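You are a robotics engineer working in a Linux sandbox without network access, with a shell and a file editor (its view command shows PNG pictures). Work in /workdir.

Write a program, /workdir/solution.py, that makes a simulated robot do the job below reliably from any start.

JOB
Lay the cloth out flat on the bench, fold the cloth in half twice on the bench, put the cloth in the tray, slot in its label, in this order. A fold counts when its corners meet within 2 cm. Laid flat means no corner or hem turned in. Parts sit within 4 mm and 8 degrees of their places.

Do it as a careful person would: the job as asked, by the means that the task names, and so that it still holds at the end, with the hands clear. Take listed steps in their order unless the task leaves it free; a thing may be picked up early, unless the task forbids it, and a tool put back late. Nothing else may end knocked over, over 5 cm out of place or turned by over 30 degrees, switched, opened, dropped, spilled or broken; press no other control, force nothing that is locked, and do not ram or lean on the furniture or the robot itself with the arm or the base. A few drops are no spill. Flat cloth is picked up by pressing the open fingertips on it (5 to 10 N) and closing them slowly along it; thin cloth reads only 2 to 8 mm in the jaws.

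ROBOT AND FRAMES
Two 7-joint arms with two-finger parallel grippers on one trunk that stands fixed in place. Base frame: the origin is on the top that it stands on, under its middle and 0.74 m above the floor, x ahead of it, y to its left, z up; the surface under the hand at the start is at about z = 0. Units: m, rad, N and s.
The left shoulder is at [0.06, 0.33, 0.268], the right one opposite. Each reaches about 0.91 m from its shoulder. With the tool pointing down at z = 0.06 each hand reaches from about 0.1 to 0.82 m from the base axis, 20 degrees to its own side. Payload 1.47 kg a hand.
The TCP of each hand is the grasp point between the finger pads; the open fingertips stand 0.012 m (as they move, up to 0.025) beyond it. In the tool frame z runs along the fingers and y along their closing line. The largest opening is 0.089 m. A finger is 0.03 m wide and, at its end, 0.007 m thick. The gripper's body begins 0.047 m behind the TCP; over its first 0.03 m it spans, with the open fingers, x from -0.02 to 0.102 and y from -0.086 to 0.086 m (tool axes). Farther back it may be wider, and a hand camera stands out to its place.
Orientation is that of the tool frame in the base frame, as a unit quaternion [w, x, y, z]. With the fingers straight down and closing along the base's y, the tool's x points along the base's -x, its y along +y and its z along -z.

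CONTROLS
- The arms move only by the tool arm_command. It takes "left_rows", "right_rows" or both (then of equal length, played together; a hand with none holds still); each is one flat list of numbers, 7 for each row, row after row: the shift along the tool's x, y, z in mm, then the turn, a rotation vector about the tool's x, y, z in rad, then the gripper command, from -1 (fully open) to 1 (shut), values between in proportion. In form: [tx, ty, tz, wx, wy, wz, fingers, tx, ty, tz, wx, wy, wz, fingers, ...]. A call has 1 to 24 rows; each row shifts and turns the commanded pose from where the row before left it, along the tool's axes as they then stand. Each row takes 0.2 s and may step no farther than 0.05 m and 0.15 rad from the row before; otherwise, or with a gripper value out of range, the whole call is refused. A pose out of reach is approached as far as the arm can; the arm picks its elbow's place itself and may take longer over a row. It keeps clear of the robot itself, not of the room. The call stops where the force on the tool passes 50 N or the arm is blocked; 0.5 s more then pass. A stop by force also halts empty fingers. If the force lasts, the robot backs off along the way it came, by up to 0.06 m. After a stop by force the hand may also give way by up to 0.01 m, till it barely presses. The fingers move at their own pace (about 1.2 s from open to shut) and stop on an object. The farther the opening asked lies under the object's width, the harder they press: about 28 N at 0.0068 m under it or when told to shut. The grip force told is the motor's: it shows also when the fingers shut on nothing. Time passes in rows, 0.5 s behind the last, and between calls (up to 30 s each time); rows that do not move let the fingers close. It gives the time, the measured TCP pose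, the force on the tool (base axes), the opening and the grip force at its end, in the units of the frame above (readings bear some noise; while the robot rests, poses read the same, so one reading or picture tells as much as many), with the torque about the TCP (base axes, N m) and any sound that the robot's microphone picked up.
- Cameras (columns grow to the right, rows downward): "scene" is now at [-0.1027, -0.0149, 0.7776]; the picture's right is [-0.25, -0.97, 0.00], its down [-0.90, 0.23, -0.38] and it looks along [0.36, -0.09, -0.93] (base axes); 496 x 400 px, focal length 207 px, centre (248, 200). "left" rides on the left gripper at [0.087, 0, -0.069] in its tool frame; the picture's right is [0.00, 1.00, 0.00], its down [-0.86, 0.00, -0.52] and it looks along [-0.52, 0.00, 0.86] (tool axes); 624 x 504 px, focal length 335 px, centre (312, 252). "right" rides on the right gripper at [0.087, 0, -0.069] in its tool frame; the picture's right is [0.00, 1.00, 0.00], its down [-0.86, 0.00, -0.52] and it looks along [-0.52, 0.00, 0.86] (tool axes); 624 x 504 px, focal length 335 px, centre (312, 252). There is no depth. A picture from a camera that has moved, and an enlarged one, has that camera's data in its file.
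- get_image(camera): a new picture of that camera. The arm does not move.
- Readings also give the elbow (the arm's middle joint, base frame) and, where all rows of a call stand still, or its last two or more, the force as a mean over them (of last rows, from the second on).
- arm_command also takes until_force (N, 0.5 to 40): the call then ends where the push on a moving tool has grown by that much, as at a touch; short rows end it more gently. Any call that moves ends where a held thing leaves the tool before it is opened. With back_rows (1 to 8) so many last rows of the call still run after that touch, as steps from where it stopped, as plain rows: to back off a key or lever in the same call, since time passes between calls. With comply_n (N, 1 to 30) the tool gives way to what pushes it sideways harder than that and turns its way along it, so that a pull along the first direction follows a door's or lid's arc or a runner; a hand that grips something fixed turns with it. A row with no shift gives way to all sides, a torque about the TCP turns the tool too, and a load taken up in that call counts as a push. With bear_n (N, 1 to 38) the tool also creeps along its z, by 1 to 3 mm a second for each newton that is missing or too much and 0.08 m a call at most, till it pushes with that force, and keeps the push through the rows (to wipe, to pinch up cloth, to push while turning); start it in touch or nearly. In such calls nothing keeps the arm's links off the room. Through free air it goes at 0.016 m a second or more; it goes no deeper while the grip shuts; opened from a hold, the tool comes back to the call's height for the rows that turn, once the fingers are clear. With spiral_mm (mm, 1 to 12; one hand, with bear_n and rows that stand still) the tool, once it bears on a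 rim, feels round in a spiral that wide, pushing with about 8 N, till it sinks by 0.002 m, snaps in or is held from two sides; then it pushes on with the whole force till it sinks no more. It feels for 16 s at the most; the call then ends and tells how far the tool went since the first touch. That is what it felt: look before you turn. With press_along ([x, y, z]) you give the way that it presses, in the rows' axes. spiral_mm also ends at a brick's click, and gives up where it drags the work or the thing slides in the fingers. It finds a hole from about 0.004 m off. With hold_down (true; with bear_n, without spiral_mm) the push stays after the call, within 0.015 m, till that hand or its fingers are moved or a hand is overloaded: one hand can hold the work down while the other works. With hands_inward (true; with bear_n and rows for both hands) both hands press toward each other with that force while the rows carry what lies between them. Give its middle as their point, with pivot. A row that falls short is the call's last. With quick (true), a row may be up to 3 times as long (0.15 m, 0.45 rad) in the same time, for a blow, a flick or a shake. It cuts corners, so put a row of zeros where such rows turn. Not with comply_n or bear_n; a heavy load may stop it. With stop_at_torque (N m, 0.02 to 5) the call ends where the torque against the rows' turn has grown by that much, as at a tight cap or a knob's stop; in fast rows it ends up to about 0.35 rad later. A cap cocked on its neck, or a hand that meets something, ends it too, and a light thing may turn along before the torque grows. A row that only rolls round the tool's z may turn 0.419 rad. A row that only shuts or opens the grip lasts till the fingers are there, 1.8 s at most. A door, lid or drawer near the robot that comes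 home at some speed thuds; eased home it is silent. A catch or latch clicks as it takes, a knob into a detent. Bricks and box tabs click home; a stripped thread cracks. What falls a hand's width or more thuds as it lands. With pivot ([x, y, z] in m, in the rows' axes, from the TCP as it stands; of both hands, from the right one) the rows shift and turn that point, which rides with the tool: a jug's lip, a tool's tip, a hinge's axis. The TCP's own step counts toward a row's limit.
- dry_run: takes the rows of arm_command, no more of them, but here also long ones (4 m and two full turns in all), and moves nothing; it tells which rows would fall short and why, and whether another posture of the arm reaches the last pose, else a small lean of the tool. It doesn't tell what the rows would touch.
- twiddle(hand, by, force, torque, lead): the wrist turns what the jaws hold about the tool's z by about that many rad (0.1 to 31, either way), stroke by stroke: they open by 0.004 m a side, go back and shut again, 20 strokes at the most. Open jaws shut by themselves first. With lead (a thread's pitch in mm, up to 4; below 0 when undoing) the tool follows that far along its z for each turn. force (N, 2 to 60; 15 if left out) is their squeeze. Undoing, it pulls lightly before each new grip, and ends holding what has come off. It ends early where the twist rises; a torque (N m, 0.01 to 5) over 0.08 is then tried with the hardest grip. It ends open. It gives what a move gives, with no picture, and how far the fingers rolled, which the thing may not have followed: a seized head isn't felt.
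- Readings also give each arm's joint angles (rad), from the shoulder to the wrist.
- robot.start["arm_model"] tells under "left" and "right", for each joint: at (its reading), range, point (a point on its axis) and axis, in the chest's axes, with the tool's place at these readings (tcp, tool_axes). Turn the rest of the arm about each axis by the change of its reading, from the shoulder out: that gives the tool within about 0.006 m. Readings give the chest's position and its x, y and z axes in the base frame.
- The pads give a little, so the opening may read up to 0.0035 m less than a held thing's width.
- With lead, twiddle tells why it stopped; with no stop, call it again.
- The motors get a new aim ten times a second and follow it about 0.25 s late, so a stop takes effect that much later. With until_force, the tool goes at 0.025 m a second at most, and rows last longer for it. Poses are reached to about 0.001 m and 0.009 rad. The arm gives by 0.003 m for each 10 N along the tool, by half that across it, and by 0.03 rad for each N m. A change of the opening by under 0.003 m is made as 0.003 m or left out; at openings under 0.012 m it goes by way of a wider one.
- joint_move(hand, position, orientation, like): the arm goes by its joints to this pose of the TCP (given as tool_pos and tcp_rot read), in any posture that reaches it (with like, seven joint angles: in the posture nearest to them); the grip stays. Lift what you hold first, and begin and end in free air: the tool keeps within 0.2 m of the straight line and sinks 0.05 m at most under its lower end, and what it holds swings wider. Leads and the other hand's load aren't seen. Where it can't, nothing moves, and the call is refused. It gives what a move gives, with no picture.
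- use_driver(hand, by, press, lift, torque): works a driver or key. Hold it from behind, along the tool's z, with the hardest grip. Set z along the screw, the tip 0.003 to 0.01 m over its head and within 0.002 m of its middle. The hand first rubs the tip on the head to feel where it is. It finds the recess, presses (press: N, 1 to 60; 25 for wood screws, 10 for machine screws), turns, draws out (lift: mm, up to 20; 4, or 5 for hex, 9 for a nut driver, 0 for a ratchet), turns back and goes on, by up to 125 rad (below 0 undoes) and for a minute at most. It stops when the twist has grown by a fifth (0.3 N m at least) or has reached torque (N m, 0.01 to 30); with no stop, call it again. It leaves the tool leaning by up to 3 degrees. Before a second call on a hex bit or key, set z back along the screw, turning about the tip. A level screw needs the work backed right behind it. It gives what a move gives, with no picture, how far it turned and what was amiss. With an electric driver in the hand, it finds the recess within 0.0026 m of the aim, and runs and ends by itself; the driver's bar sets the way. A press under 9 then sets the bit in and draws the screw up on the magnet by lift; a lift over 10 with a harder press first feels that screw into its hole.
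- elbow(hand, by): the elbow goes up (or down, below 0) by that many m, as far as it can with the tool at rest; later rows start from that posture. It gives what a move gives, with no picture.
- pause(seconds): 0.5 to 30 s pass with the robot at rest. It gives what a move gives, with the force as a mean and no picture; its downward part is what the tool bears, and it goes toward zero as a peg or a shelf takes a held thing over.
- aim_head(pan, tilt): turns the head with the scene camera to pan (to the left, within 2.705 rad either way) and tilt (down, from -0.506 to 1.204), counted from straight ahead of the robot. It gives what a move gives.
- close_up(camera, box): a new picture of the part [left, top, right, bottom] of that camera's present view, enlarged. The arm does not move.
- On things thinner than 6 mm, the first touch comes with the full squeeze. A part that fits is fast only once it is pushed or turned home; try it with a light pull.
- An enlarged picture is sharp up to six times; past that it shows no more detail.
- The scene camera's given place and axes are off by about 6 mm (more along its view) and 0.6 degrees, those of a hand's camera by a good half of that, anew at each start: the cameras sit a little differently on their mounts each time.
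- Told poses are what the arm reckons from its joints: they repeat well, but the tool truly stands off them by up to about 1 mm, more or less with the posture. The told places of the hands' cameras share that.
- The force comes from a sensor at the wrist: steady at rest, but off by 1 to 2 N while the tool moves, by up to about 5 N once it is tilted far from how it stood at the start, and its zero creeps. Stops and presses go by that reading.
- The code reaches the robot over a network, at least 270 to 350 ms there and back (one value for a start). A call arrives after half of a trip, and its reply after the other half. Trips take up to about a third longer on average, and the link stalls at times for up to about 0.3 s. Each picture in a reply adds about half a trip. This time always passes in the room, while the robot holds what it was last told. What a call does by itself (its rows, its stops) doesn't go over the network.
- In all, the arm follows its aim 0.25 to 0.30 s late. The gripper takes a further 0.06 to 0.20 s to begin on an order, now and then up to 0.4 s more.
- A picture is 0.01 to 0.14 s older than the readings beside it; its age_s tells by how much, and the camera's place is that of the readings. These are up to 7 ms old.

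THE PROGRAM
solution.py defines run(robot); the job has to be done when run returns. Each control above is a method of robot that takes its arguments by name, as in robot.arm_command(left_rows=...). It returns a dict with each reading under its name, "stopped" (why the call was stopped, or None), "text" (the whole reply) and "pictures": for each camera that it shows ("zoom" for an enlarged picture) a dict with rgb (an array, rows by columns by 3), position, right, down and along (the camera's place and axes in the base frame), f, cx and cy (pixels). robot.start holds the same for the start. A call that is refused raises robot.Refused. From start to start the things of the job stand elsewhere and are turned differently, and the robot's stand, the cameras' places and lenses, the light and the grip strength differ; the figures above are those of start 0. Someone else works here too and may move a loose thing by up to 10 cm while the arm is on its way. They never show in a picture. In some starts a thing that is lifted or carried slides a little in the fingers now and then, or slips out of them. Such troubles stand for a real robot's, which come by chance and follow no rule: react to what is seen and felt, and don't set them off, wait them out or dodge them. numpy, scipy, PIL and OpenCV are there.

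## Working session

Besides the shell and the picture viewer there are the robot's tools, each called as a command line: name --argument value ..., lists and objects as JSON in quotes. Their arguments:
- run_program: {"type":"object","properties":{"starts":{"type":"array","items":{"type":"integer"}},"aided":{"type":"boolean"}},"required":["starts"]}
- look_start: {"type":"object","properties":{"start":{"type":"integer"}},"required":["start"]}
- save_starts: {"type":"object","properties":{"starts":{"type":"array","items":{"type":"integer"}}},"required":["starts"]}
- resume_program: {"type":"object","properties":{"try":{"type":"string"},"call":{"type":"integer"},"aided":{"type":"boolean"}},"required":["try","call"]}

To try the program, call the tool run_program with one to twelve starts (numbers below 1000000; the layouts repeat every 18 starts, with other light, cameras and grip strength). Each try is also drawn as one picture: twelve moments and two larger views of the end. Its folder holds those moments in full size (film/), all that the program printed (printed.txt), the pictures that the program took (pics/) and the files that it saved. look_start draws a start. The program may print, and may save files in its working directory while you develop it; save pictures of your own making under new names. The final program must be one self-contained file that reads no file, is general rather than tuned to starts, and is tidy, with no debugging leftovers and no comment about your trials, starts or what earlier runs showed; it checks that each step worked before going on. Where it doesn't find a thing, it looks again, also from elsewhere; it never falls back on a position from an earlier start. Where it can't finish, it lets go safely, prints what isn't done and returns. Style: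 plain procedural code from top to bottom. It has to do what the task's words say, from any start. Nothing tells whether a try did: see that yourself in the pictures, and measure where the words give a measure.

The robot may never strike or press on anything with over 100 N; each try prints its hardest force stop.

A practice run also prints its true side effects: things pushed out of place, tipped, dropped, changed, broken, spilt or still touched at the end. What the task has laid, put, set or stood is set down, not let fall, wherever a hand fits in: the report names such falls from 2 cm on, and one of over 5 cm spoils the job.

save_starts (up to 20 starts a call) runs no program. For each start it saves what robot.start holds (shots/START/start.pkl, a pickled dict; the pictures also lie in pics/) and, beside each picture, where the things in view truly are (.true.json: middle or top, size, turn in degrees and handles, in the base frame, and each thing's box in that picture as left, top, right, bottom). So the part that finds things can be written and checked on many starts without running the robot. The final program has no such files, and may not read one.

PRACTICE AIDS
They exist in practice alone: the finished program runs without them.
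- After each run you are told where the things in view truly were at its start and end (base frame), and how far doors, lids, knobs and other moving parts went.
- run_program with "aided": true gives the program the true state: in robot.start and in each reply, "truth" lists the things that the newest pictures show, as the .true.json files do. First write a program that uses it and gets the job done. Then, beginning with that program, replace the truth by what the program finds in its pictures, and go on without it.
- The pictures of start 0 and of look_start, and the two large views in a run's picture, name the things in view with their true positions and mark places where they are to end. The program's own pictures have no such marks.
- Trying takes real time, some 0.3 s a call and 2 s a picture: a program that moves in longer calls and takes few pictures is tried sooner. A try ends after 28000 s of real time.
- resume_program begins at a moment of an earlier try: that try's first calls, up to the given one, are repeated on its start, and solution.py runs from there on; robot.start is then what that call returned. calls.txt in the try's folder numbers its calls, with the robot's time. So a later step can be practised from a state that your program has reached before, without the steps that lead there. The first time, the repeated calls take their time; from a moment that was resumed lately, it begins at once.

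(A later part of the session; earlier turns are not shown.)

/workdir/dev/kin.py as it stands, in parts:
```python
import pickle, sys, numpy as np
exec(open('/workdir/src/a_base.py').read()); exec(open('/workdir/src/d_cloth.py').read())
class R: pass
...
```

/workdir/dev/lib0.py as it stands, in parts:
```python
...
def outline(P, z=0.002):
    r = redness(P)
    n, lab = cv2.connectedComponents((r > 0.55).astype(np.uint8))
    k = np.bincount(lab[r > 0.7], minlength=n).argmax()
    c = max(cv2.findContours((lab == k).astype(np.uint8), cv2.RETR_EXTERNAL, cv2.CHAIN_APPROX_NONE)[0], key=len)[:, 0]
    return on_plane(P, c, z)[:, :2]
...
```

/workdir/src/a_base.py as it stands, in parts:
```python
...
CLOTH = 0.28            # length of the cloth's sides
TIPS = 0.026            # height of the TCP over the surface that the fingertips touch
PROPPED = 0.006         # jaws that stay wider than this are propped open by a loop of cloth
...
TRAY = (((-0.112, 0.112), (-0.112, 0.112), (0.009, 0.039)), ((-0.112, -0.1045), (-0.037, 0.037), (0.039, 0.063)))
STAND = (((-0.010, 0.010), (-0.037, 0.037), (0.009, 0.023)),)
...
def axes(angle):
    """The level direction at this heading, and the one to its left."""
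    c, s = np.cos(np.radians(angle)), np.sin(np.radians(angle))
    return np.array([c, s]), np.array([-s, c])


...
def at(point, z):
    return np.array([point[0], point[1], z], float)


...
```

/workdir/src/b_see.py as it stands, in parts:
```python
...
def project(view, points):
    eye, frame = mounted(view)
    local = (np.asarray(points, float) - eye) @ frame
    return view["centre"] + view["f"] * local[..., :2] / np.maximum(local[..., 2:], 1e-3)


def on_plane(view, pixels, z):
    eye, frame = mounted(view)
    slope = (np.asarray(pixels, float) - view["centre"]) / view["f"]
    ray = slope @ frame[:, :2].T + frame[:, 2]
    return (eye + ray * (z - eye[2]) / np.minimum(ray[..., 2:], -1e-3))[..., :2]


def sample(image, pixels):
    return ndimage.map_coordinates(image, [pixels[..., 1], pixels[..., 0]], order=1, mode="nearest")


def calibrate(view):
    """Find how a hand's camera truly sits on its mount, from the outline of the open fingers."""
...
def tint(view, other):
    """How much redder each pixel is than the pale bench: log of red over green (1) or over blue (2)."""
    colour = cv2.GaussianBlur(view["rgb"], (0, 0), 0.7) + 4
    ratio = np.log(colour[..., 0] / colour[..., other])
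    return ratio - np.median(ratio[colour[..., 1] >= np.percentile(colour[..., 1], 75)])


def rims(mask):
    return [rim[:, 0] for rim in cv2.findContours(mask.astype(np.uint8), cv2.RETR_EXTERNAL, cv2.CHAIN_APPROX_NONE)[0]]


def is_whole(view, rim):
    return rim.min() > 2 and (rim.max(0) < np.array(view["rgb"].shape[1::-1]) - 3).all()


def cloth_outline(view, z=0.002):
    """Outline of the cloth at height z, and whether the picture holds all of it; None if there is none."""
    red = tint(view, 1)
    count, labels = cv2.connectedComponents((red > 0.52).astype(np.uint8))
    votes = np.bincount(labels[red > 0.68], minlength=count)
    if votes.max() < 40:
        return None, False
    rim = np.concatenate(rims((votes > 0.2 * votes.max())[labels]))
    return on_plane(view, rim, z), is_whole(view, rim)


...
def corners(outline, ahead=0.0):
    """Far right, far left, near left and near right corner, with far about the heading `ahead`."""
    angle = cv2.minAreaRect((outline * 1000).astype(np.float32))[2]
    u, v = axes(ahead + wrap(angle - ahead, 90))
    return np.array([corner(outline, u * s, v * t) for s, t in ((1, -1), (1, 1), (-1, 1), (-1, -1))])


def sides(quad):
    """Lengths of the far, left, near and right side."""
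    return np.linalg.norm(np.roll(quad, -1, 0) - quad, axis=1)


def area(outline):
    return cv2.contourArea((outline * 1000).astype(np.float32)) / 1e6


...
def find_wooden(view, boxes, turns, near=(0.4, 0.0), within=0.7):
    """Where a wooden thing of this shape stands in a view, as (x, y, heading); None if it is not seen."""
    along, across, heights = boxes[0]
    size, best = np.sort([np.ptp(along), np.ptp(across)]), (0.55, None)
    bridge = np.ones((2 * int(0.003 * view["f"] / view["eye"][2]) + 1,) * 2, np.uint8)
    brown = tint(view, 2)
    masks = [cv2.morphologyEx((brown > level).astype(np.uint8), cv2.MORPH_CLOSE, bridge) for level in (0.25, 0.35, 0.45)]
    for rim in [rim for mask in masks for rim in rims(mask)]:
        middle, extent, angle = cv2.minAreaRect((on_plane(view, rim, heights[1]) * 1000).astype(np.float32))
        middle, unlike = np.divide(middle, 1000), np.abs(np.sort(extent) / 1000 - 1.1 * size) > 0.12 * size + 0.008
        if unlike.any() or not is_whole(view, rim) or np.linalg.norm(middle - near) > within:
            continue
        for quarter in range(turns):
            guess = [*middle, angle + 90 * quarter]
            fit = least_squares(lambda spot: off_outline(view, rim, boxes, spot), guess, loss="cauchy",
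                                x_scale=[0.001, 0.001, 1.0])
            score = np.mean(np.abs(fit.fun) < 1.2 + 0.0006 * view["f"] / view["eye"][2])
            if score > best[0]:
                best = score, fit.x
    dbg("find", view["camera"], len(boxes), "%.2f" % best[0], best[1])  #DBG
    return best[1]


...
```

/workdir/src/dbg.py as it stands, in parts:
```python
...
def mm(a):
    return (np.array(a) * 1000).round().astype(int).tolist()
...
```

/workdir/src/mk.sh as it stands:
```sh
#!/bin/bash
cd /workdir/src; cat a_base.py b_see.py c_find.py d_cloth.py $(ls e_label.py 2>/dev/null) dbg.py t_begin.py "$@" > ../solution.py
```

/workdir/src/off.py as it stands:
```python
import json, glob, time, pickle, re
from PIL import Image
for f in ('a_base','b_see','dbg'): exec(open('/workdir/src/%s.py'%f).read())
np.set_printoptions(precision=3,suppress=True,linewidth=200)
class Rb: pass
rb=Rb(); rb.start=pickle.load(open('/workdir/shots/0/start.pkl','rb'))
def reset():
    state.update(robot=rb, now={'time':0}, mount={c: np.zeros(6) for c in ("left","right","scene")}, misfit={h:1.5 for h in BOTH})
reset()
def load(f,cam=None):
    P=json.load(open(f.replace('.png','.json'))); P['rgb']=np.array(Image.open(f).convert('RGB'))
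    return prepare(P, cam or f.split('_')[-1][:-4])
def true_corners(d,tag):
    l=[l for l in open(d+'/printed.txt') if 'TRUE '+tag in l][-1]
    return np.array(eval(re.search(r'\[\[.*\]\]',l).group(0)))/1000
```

View /workdir/pics/m.png

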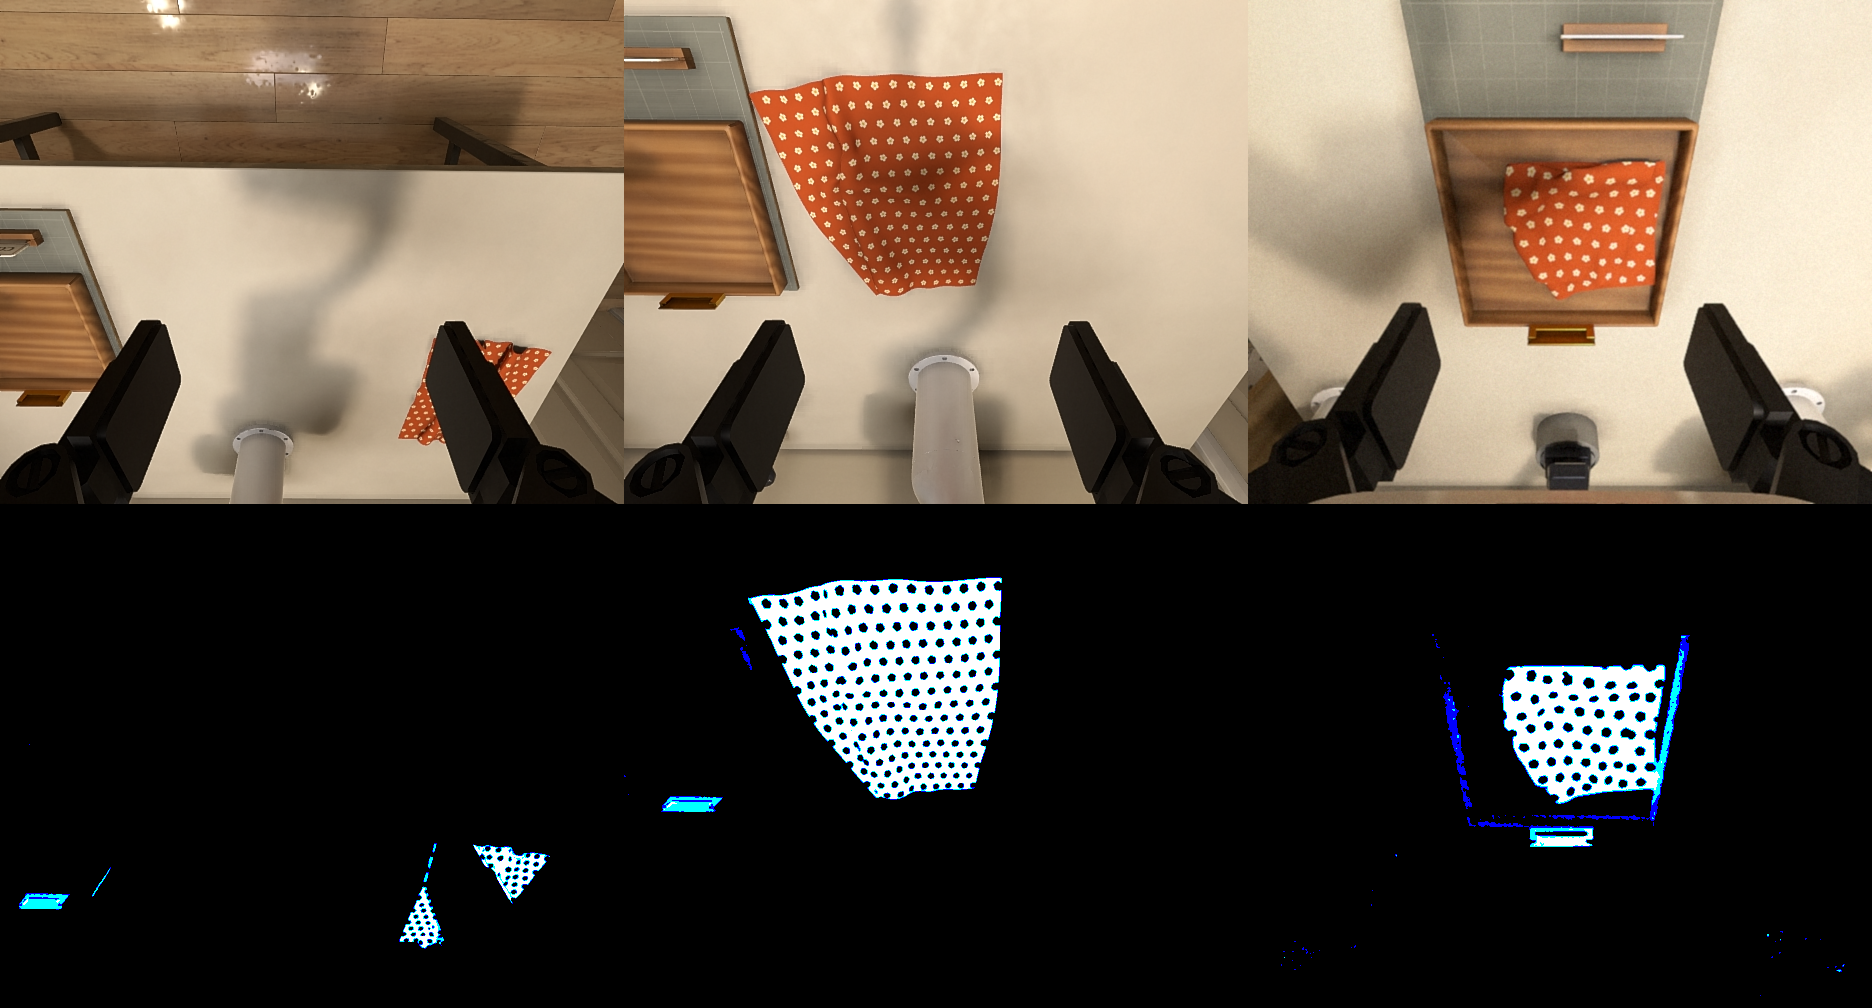

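```bash
cd /workdir/src; mkdir -p ../bak/v1; cp *.py ../bak/v1/; python3 - <<'E'
import re
def sub(f,a,b):
    s=open(f).read(); assert s.count(a)==1,(f,a,s.count(a)); open(f,'w').write(s.replace(a,b))
sub('b_see.py','''def cloth_outline(view, z=0.002):
    """Outline of the cloth at height z, and whether the picture holds all of it; None if there is none."""
    red = tint(view, 1)
    count, labels = cv2.connectedComponents((red > 0.52).astype(np.uint8))
    votes = np.bincount(labels[red > 0.68], minlength=count)
    if votes.max() < 40:
        return None, False
    rim = np.concatenate(rims((votes > 0.2 * votes.max())[labels]))
    return on_plane(view, rim, z), is_whole(view, rim)
''','''def cloth_outline(view, z=0.002, level=0.52):
    """Outline of the cloth at height z, and whether the picture holds all of it; None if there is none."""
    red = tint(view, 1)
    pixels = np.dstack(np.indices(red.shape)[::-1])
    red[np.linalg.norm(on_plane(view, pixels, z), axis=2) > ROOM] = 0
    count, labels = cv2.connectedComponents((red > level).astype(np.uint8))
    votes = np.bincount(labels[red > 0.68], minlength=count)
    if votes.max() < 40 or area(on_plane(view, rims(labels == votes.argmax())[0], z)) < 0.004:
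        return None, False
    rim = np.concatenate(rims((votes > 0.2 * votes.max())[labels]))
    return on_plane(view, rim, z), is_whole(view, rim)
''')
sub('b_see.py','''def area(outline):''','''def centre(outline):
    return (outline.min(0) + outline.max(0)) / 2


def area(outline):''')
sub('b_see.py','''int(0.003 * view["f"] / view["eye"][2])''','''int(0.005 * view["f"] / view["eye"][2])''')
sub('b_see.py','for level in (0.25, 0.35, 0.45)]','for level in (0.18, 0.25, 0.35, 0.45)]')
sub('a_base.py','''TIPS = 0.026 ''','''ROOM = 1.05             # nothing of the job lies farther than this from the robot
TIPS = 0.026 ''')
E
cat > /tmp/t1.py <<'E'
exec(open('/workdir/src/off.py').read())
def dbg(*a): print('   ',*a)
for f in "115_start41/pics/109_left 115_start44/pics/107_left 115_start45/pics/110_left 115_start40/pics/144_left 115_start40/pics/148_left".split():
    g='/workdir/runs/'+f+'.png'
    v=load(g); print(g); t=time.time()
    r=find_wooden(v,STAND,2,(0.55,-0.03),0.15); find_wooden(v,TRAY,4); t1=time.time(); o,w=cloth_outline(v,0.02,0.6); print(mm(sides(corners(o))),area(o),w,t1-t,time.time()-t1)
for f in sorted(glob.glob('/workdir/shots/*/pics/000_scene.png'))+sorted(glob.glob('/workdir/runs/115_*/pics/000_scene.png'))+sorted(glob.glob('/workdir/runs/115_*/pics/002_left.png')):
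    print(f[9:],end=''); find_wooden(load(f),TRAY,4)
E
python3 /tmp/t1.py
```

```text
/workdir/runs/115_start41/pics/109_left.png
    find left 1 0.69 [ 0.551 -0.03   1.02 ]
    find left 2 0.55 None
[146, 143, 141, 141] 0.018421571533778654 True 0.4010293483734131 0.0455327033996582
/workdir/runs/115_start44/pics/107_left.png
    find left 1 0.88 [ 0.554 -0.034  0.113]
    find left 2 0.63 [  0.384   0.006 359.681]
[138, 144, 143, 153] 0.019583245206681203 True 0.47091054916381836 0.05917477607727051
/workdir/runs/115_start45/pics/110_left.png
    find left 1 0.67 [ 0.544 -0.033  0.36 ]
    find left 2 0.64 [  0.375   0.007 359.81 ]
[144, 142, 145, 143] 0.01898345091867596 True 0.37352561950683594 0.03597688674926758
/workdir/runs/115_start40/pics/144_left.png
    find left 1 0.88 [  0.553  -0.031 180.556]
    find left 2 0.56 [  0.383   0.012 359.982]
[147, 161, 124, 140] 0.01949086216354737 True 0.36734557151794434 0.03466939926147461
/workdir/runs/115_start40/pics/148_left.png
    find left 1 0.57 [  0.551  -0.035 180.015]
    find left 2 0.55 None
[147, 87, 148, 94] 0.013386384229002462 False 0.08579587936401367 0.03180885314941406
shots/0/pics/000_scene.png    find scene 2 0.85 [ 0.379  0.006 90.614]
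shots/1/pics/000_scene.png    find scene 2 0.94 [ 0.388  0.012 89.592]
shots/10/pics/000_scene.png    find scene 2 1.00 [0.394 0.021 0.534]
shots/11/pics/000_scene.png    find scene 2 0.88 [0.372 0.014 0.817]
shots/12/pics/000_scene.png    find scene 2 0.93 [ 0.381  0.013 89.291]
shots/13/pics/000_scene.png    find scene 2 0.95 [ 0.379  0.016 89.103]
shots/14/pics/000_scene.png    find scene 2 0.93 [ 0.376  0.004 90.101]
shots/15/pics/000_scene.png    find scene 2 0.93 [  0.383   0.006 180.392]
shots/16/pics/000_scene.png    find scene 2 0.92 [ 0.387  0.008 -0.147]
shots/17/pics/000_scene.png    find scene 2 0.95 [ 0.373  0.015 90.269]
shots/2/pics/000_scene.png    find scene 2 1.00 [0.389 0.018 0.681]
shots/3/pics/000_scene.png    find scene 2 0.87 [  0.357   0.414 180.765]
shots/4/pics/000_scene.png    find scene 2 0.94 [0.378 0.009 0.026]
shots/5/pics/000_scene.png    find scene 2 0.94 [ 0.378  0.016 89.492]
shots/6/pics/000_scene.png    find scene 2 0.89 [0.37  0.014 0.608]
shots/7/pics/000_scene.png    find scene 2 0.94 [ 0.373  0.015 89.138]
shots/8/pics/000_scene.png    find scene 2 0.93 [  0.394   0.015 178.922]
shots/9/pics/000_scene.png    find scene 2 0.93 [  0.377   0.013 180.025]
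runs/115_start40/pics/000_scene.png    find scene 2 0.95 [  0.379   0.015 180.421]
runs/115_start41/pics/000_scene.png    find scene 2 0.93 [  0.377   0.018 180.451]
runs/115_start42/pics/000_scene.png    find scene 2 0.93 [ 0.365  0.009 90.099]
runs/115_start43/pics/000_scene.png    find scene 2 0.92 [ 0.392  0.013 88.673]
runs/115_start44/pics/000_scene.png    find scene 2 0.96 [0.399 0.01  0.196]
runs/115_start45/pics/000_scene.png    find scene 2 0.90 [  0.375   0.009 180.071]
runs/115_start40/pics/002_left.png    find left 2 0.55 None
runs/115_start41/pics/002_left.png    find left 2 0.55 None
runs/115_start42/pics/002_left.png    find left 2 1.00 [  0.382   0.005 359.788]
runs/115_start43/pics/002_left.png    find left 2 0.93 [  0.379   0.009 359.65 ]
runs/115_start44/pics/002_left.png    find left 2 0.57 [  0.384   0.006 359.799]
runs/115_start45/pics/002_left.png    find left 2 0.63 [  0.374   0.009 360.005]
```

```bash
cd /workdir/src; cat > /tmp/t1.py <<'E'
exec(open('/workdir/src/off.py').read())
def dbg(*a): print('   ',*a,end='')
ims=[]
for r in sorted(glob.glob('/workdir/runs/115_*')):
    reset(); v=load(r+'/pics/002_left.png'); print(r); calibrate(v); print()
    for g in [r+'/pics/002_left.png']+sorted(glob.glob(r+'/pics/1*_left.png'))[:5]:
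        v=load(g); print(g[-12:],mm(v['eye']),end='')
        find_wooden(v,STAND,2,(0.55,-0.03),0.15); t=find_wooden(v,TRAY,4); print()
        if g.endswith('002_left.png'):
            b=tint(v,2); lev=((b>0.18)*60+(b>0.25)*60+(b>0.35)*60+(b>0.45)*60).astype(np.uint8)
            ims.append(np.r_[v['rgb'].astype(np.uint8),np.dstack([lev]*3)][:,130:500])
Image.fromarray(np.concatenate(ims[:5],1)).save('/workdir/pics/m.png')
E
python3 /tmp/t1.py
```

```text
/workdir/runs/115_start40
    calibrate left [-0.3  4.3 -2.4  1.5 -2.7 -0.8] 0.51
002_left.png [544, 16, 318]    find left 1 0.87 [ 0.551 -0.027 -0.203]    find left 2 0.86 [  0.38    0.011 359.896]
104_left.png [408, -92, 164]    find left 1 0.55 None    find left 2 0.55 None
117_left.png [406, -101, 239]    find left 1 0.55 None    find left 2 0.55 None
123_left.png [306, -132, 179]    find left 1 0.55 None    find left 2 0.55 None
131_left.png [468, -323, 219]    find left 1 0.55 None    find left 2 0.55 None
137_left.png [492, -292, 94]    find left 1 0.55 None    find left 2 0.55 None
/workdir/runs/115_start41
    calibrate left [-2.2  2.3 -4.5 -0.3  0.4 -7.1] 0.43
002_left.png [541, 19, 318]    find left 1 0.61 [ 0.551 -0.026  0.953]    find left 2 0.85 [  0.38    0.011 360.155]
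106_left.png [544, 12, 318]    find left 1 0.77 [ 0.55 -0.03  0.24]    find left 2 0.85 [  0.38    0.011 360.065]
109_left.png [550, 12, 317]    find left 1 0.72 [ 0.551 -0.027  0.812]    find left 2 0.86 [0.38  0.011 0.023]
/workdir/runs/115_start42
    calibrate left [-5.6  2.6  2.4 -1.2  3.3 -2.3] 0.34
002_left.png [528, 9, 319]    find left 1 0.55 None    find left 2 1.00 [  0.379   0.01  359.977]
104_left.png [415, -99, 165]    find left 1 0.55 None    find left 2 0.55 None
117_left.png [412, -107, 239]    find left 1 0.55 None    find left 2 0.55 None
123_left.png [300, -133, 180]    find left 1 0.55 None    find left 2 0.55 None
131_left.png [470, -321, 219]    find left 1 0.55 None    find left 2 0.55 None
136_left.png [491, -287, 95]    find left 1 0.55 None    find left 2 0.55 None
/workdir/runs/115_start43
    calibrate left [ 0.8  0.5  3.8 -0.2 -1.4 -7.3] 0.40
002_left.png [555, 13, 319]    find left 1 0.87 [ 0.548 -0.028  0.2  ]    find left 2 1.00 [ 0.377  0.009 -0.01 ]
/workdir/runs/115_start44
    calibrate left [-4.3  4.2 -1.2 -5.8  9.8  2. ] 0.39
002_left.png [562, 9, 319]    find left 1 0.75 [  0.549  -0.033 180.498]    find left 2 0.99 [  0.379   0.009 359.965]
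104_left.png [542, 8, 318]    find left 1 0.87 [ 0.549 -0.033  0.311]    find left 2 0.98 [  0.378   0.008 359.893]
107_left.png [548, 8, 319]    find left 1 0.87 [ 0.549 -0.033  0.353]    find left 2 1.00 [  0.379   0.008 359.947]
/workdir/runs/115_start45
    calibrate left [-5.  -0.9 -4.5 13.4  6.2 -0.9] 0.84
002_left.png [538, 8, 318]    find left 1 0.86 [ 0.552 -0.031  0.101]    find left 2 0.84 [  0.381   0.01  360.116]
100_left.png [529, -240, 94]    find left 1 0.55 None    find left 2 0.55 None
107_left.png [545, 12, 319]    find left 1 0.67 [ 0.552 -0.031  0.323]    find left 2 0.84 [  0.381   0.01  360.062]
110_left.png [550, 11, 319]    find left 1 0.83 [ 0.552 -0.031  0.634]    find left 2 0.84 [0.382 0.011 0.09 ]
```

View /workdir/pics/m.png

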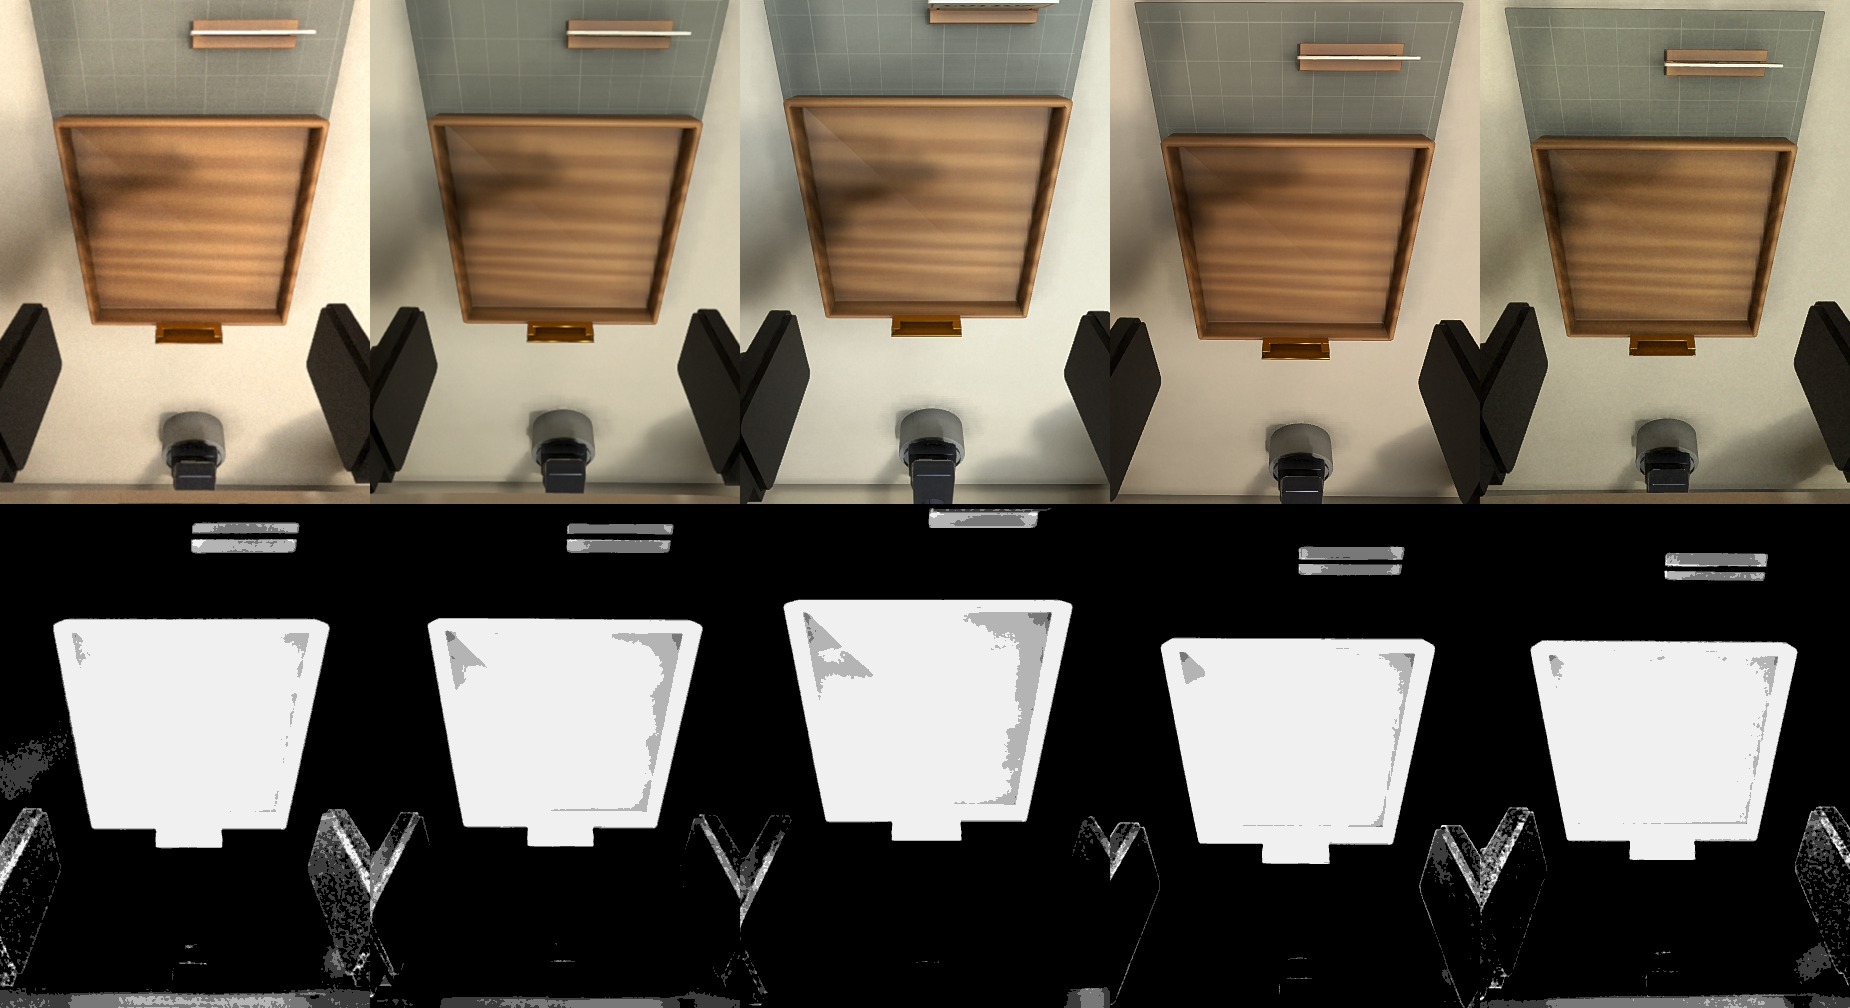

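```bash
cd /workdir; python3 - <<'E'
import json,glob
for f in ['shots/0/pics/000_scene.true.json']:
    d=json.load(open(f)); 
    for t in (d['things'] if isinstance(d,dict) else d): print(json.dumps(t)[:700])
E
cat > /tmp/t1.py <<'E'
exec(open('/workdir/src/off.py').read())
def dbg(*a): pass
ims=[]
for r in sorted(glob.glob('/workdir/runs/115_*')):
    reset(); v=load(r+'/pics/002_left.png'); calibrate(v)
    for g in [r+'/pics/002_left.png']+sorted(glob.glob(r+'/pics/1*_left.png')):
        v=load(g)
        if v['eye'][2]<0.3: continue
        s=find_wooden(v,STAND,2,(0.55,-0.03),0.15); t=find_wooden(v,TRAY,4)
        if s is None or t is None: continue
        a,b=axes(s[2]); xs=np.arange(-0.012,0.012,0.0003); ys=np.arange(-0.055,0.055,0.0003)
        P=np.array([[at(s[:2]+x*a+y*b,0.061) for y in ys] for x in xs]); G=sample(v['rgb'][...,2],project(v,P))
        row=G.mean(1).argmax(); prof=G[max(0,row-5):row+6].max(0); th=(np.percentile(prof,70)+np.percentile(prof,10))/2; on=np.flatnonzero(prof>th)
        c=s[:2]+xs[row]*a+(ys[on[0]]+ys[on[-1]])/2*b
        print(g[14:],'stand',(s[:2]*1000).round(1),'card',(c*1000).round(1),'len %.1f'%((ys[on[-1]]-ys[on[0]])*1000),'tray',(t[:2]*1000).round(1),'rel',((c-t[:2])*1000).round(1))
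E
python3 /tmp/t1.py; grep -h "feel" runs/096*/log.txt runs/1[01]*/log.txt | head -30
```

```text
{"name": "cloth", "centre": [0.198, -0.669, 0.006], "corners": [[0.356, -0.597, 0.005], [0.068, -0.557, 0.001], [0.05, -0.694, 0.001], [0.308, -0.799, 0.003]], "top_z": 0.03, "own_corners": [[0.308, -0.799, 0.003], [0.356, -0.597, 0.005], [0.068, -0.557, 0.001], [0.05, -0.694, 0.001]], "lies_open": 0.6, "box": [368, 182, 401, 202]}
{"name": "bench", "top": [0.225, -0.22, 0.0], "size": [1.28, 0.81], "yaw": 90.0}
{"name": "tray", "top": [0.38, 0.01, 0.014], "size": [0.208, 0.208], "yaw": 90.0}
{"name": "label card", "centre": [0.55, -0.03, 0.035], "size": [0.082, 0.053, 0.002], "yaw": 90.0, "tilt": 90, "foot_top_z": [0.009, 0.062], "box": [206, 124, 225, 134]}
{"name": "tray", "centre": [0.38, 0.01, 0.037], "size": [0.224, 0.225, 0.056], "yaw": 90.0, "tilt": 0, "foot_top_z": [0.009, 0.065], "box": [184, 137, 246, 196]}
{"name": "fabric project board", "centre": [0.42, 0.01, 0.012], "size": [0.245, 0.33, 0.023], "yaw": 90.0, "tilt": 0, "foot_top_z": [0.0, 0.023], "box": [181, 125, 250, 200]}
115_start40/pics/002_left.png stand [550.8 -27.4] card [550.8 -29.6] len 80.4 tray [380.5  10.7] rel [170.3 -40.3]
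115_start40/pics/144_left.png stand [551.1 -31.4] card [551.1 -29.6] len 80.1 tray [380.2  10.6] rel [170.9 -40.2]
115_start40/pics/146_left.png stand [551.  -31.8] card [550.7 -30. ] len 80.4 tray [380.4  10.9] rel [170.3 -40.8]
115_start41/pics/002_left.png stand [551.1 -26.4] card [550.5 -28.5] len 80.1 tray [380.2  11.4] rel [170.4 -39.8]
115_start41/pics/106_left.png stand [550.2 -30. ] card [550.5 -28.8] len 80.1 tray [380.1  11.2] rel [170.3 -40. ]
115_start41/pics/109_left.png stand [551.1 -26.8] card [550.8 -28.7] len 79.8 tray [380.3  11.4] rel [170.5 -40.2]
115_start42/pics/144_left.png stand [548.2 -28. ] card [548.8 -29.9] len 80.4 tray [378.4  10. ] rel [170.4 -39.9]
115_start42/pics/146_left.png stand [548.7 -28.2] card [549.  -29.9] len 80.1 tray [378.4   9.8] rel [170.6 -39.7]
115_start42/pics/154_left.png stand [547.3 -30.6] card [559.3 -30. ] len 109.8 tray [377.1  10.1] rel [182.2 -40.2]
115_start43/pics/002_left.png stand [547.8 -27.8] card [548.1 -30.5] len 79.5 tray [377.    9.2] rel [171.1 -39.7]
115_start44/pics/002_left.png stand [549.  -33.3] card [549.2 -31.4] len 79.8 tray [378.6   8.6] rel [170.6 -40. ]
115_start44/pics/104_left.png stand [548.9 -33.4] card [549.2 -31.6] len 80.1 tray [378.5   8.3] rel [170.7 -39.9]
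115_start44/pics/107_left.png stand [549.3 -33.4] card [549.3 -31.5] len 80.1 tray [379.    8.5] rel [170.3 -40. ]
115_start45/pics/002_left.png stand [551.6 -31. ] card [551.6 -29.8] len 80.1 tray [380.9  10.3] rel [170.6 -40.1]
115_start45/pics/107_left.png stand [551.6 -31.1] card [551.9 -29.7] len 80.4 tray [381.5  10.1] rel [170.4 -39.7]
115_start45/pics/110_left.png stand [551.8 -30.8] card [551.7 -29.6] len 80.1 tray [381.6  10.6] rel [170.1 -40.2]
[218] feel [-2, 0] foot [-0.8 -0.3] h 64.7 [270, 411, 91]
[223] feel [-2, 0] foot [-2.3 -0. ] h 65.1 [268, 411, 91]
[227] feel [0, 0] foot [-1.  -0.4] h 64.7 [270, 411, 91]
[234] feel [0, 0] foot [ 0.4 -0.1] h 39.0 [271, 411, 65]
[270] feel [-2, 0] foot [-3.4 -1.1] h 64.8 [266, 11, 91]
[274] feel [-2, 0] foot [-1.3  0.2] h 64.3 [268, 11, 91]
[279] feel [0, 0] foot [-0.2  0.1] h 64.7 [269, 11, 91]
[284] feel [0, 0] foot [1.2 0.3] h 59.5 [270, 12, 86]
[288] feel [0, 1] foot [0.9 0.6] h 59.5 [270, 12, 86]
[296] feel [0, -1] foot [ 0.8 -1.8] h 38.5 [270, 10, 65]
```

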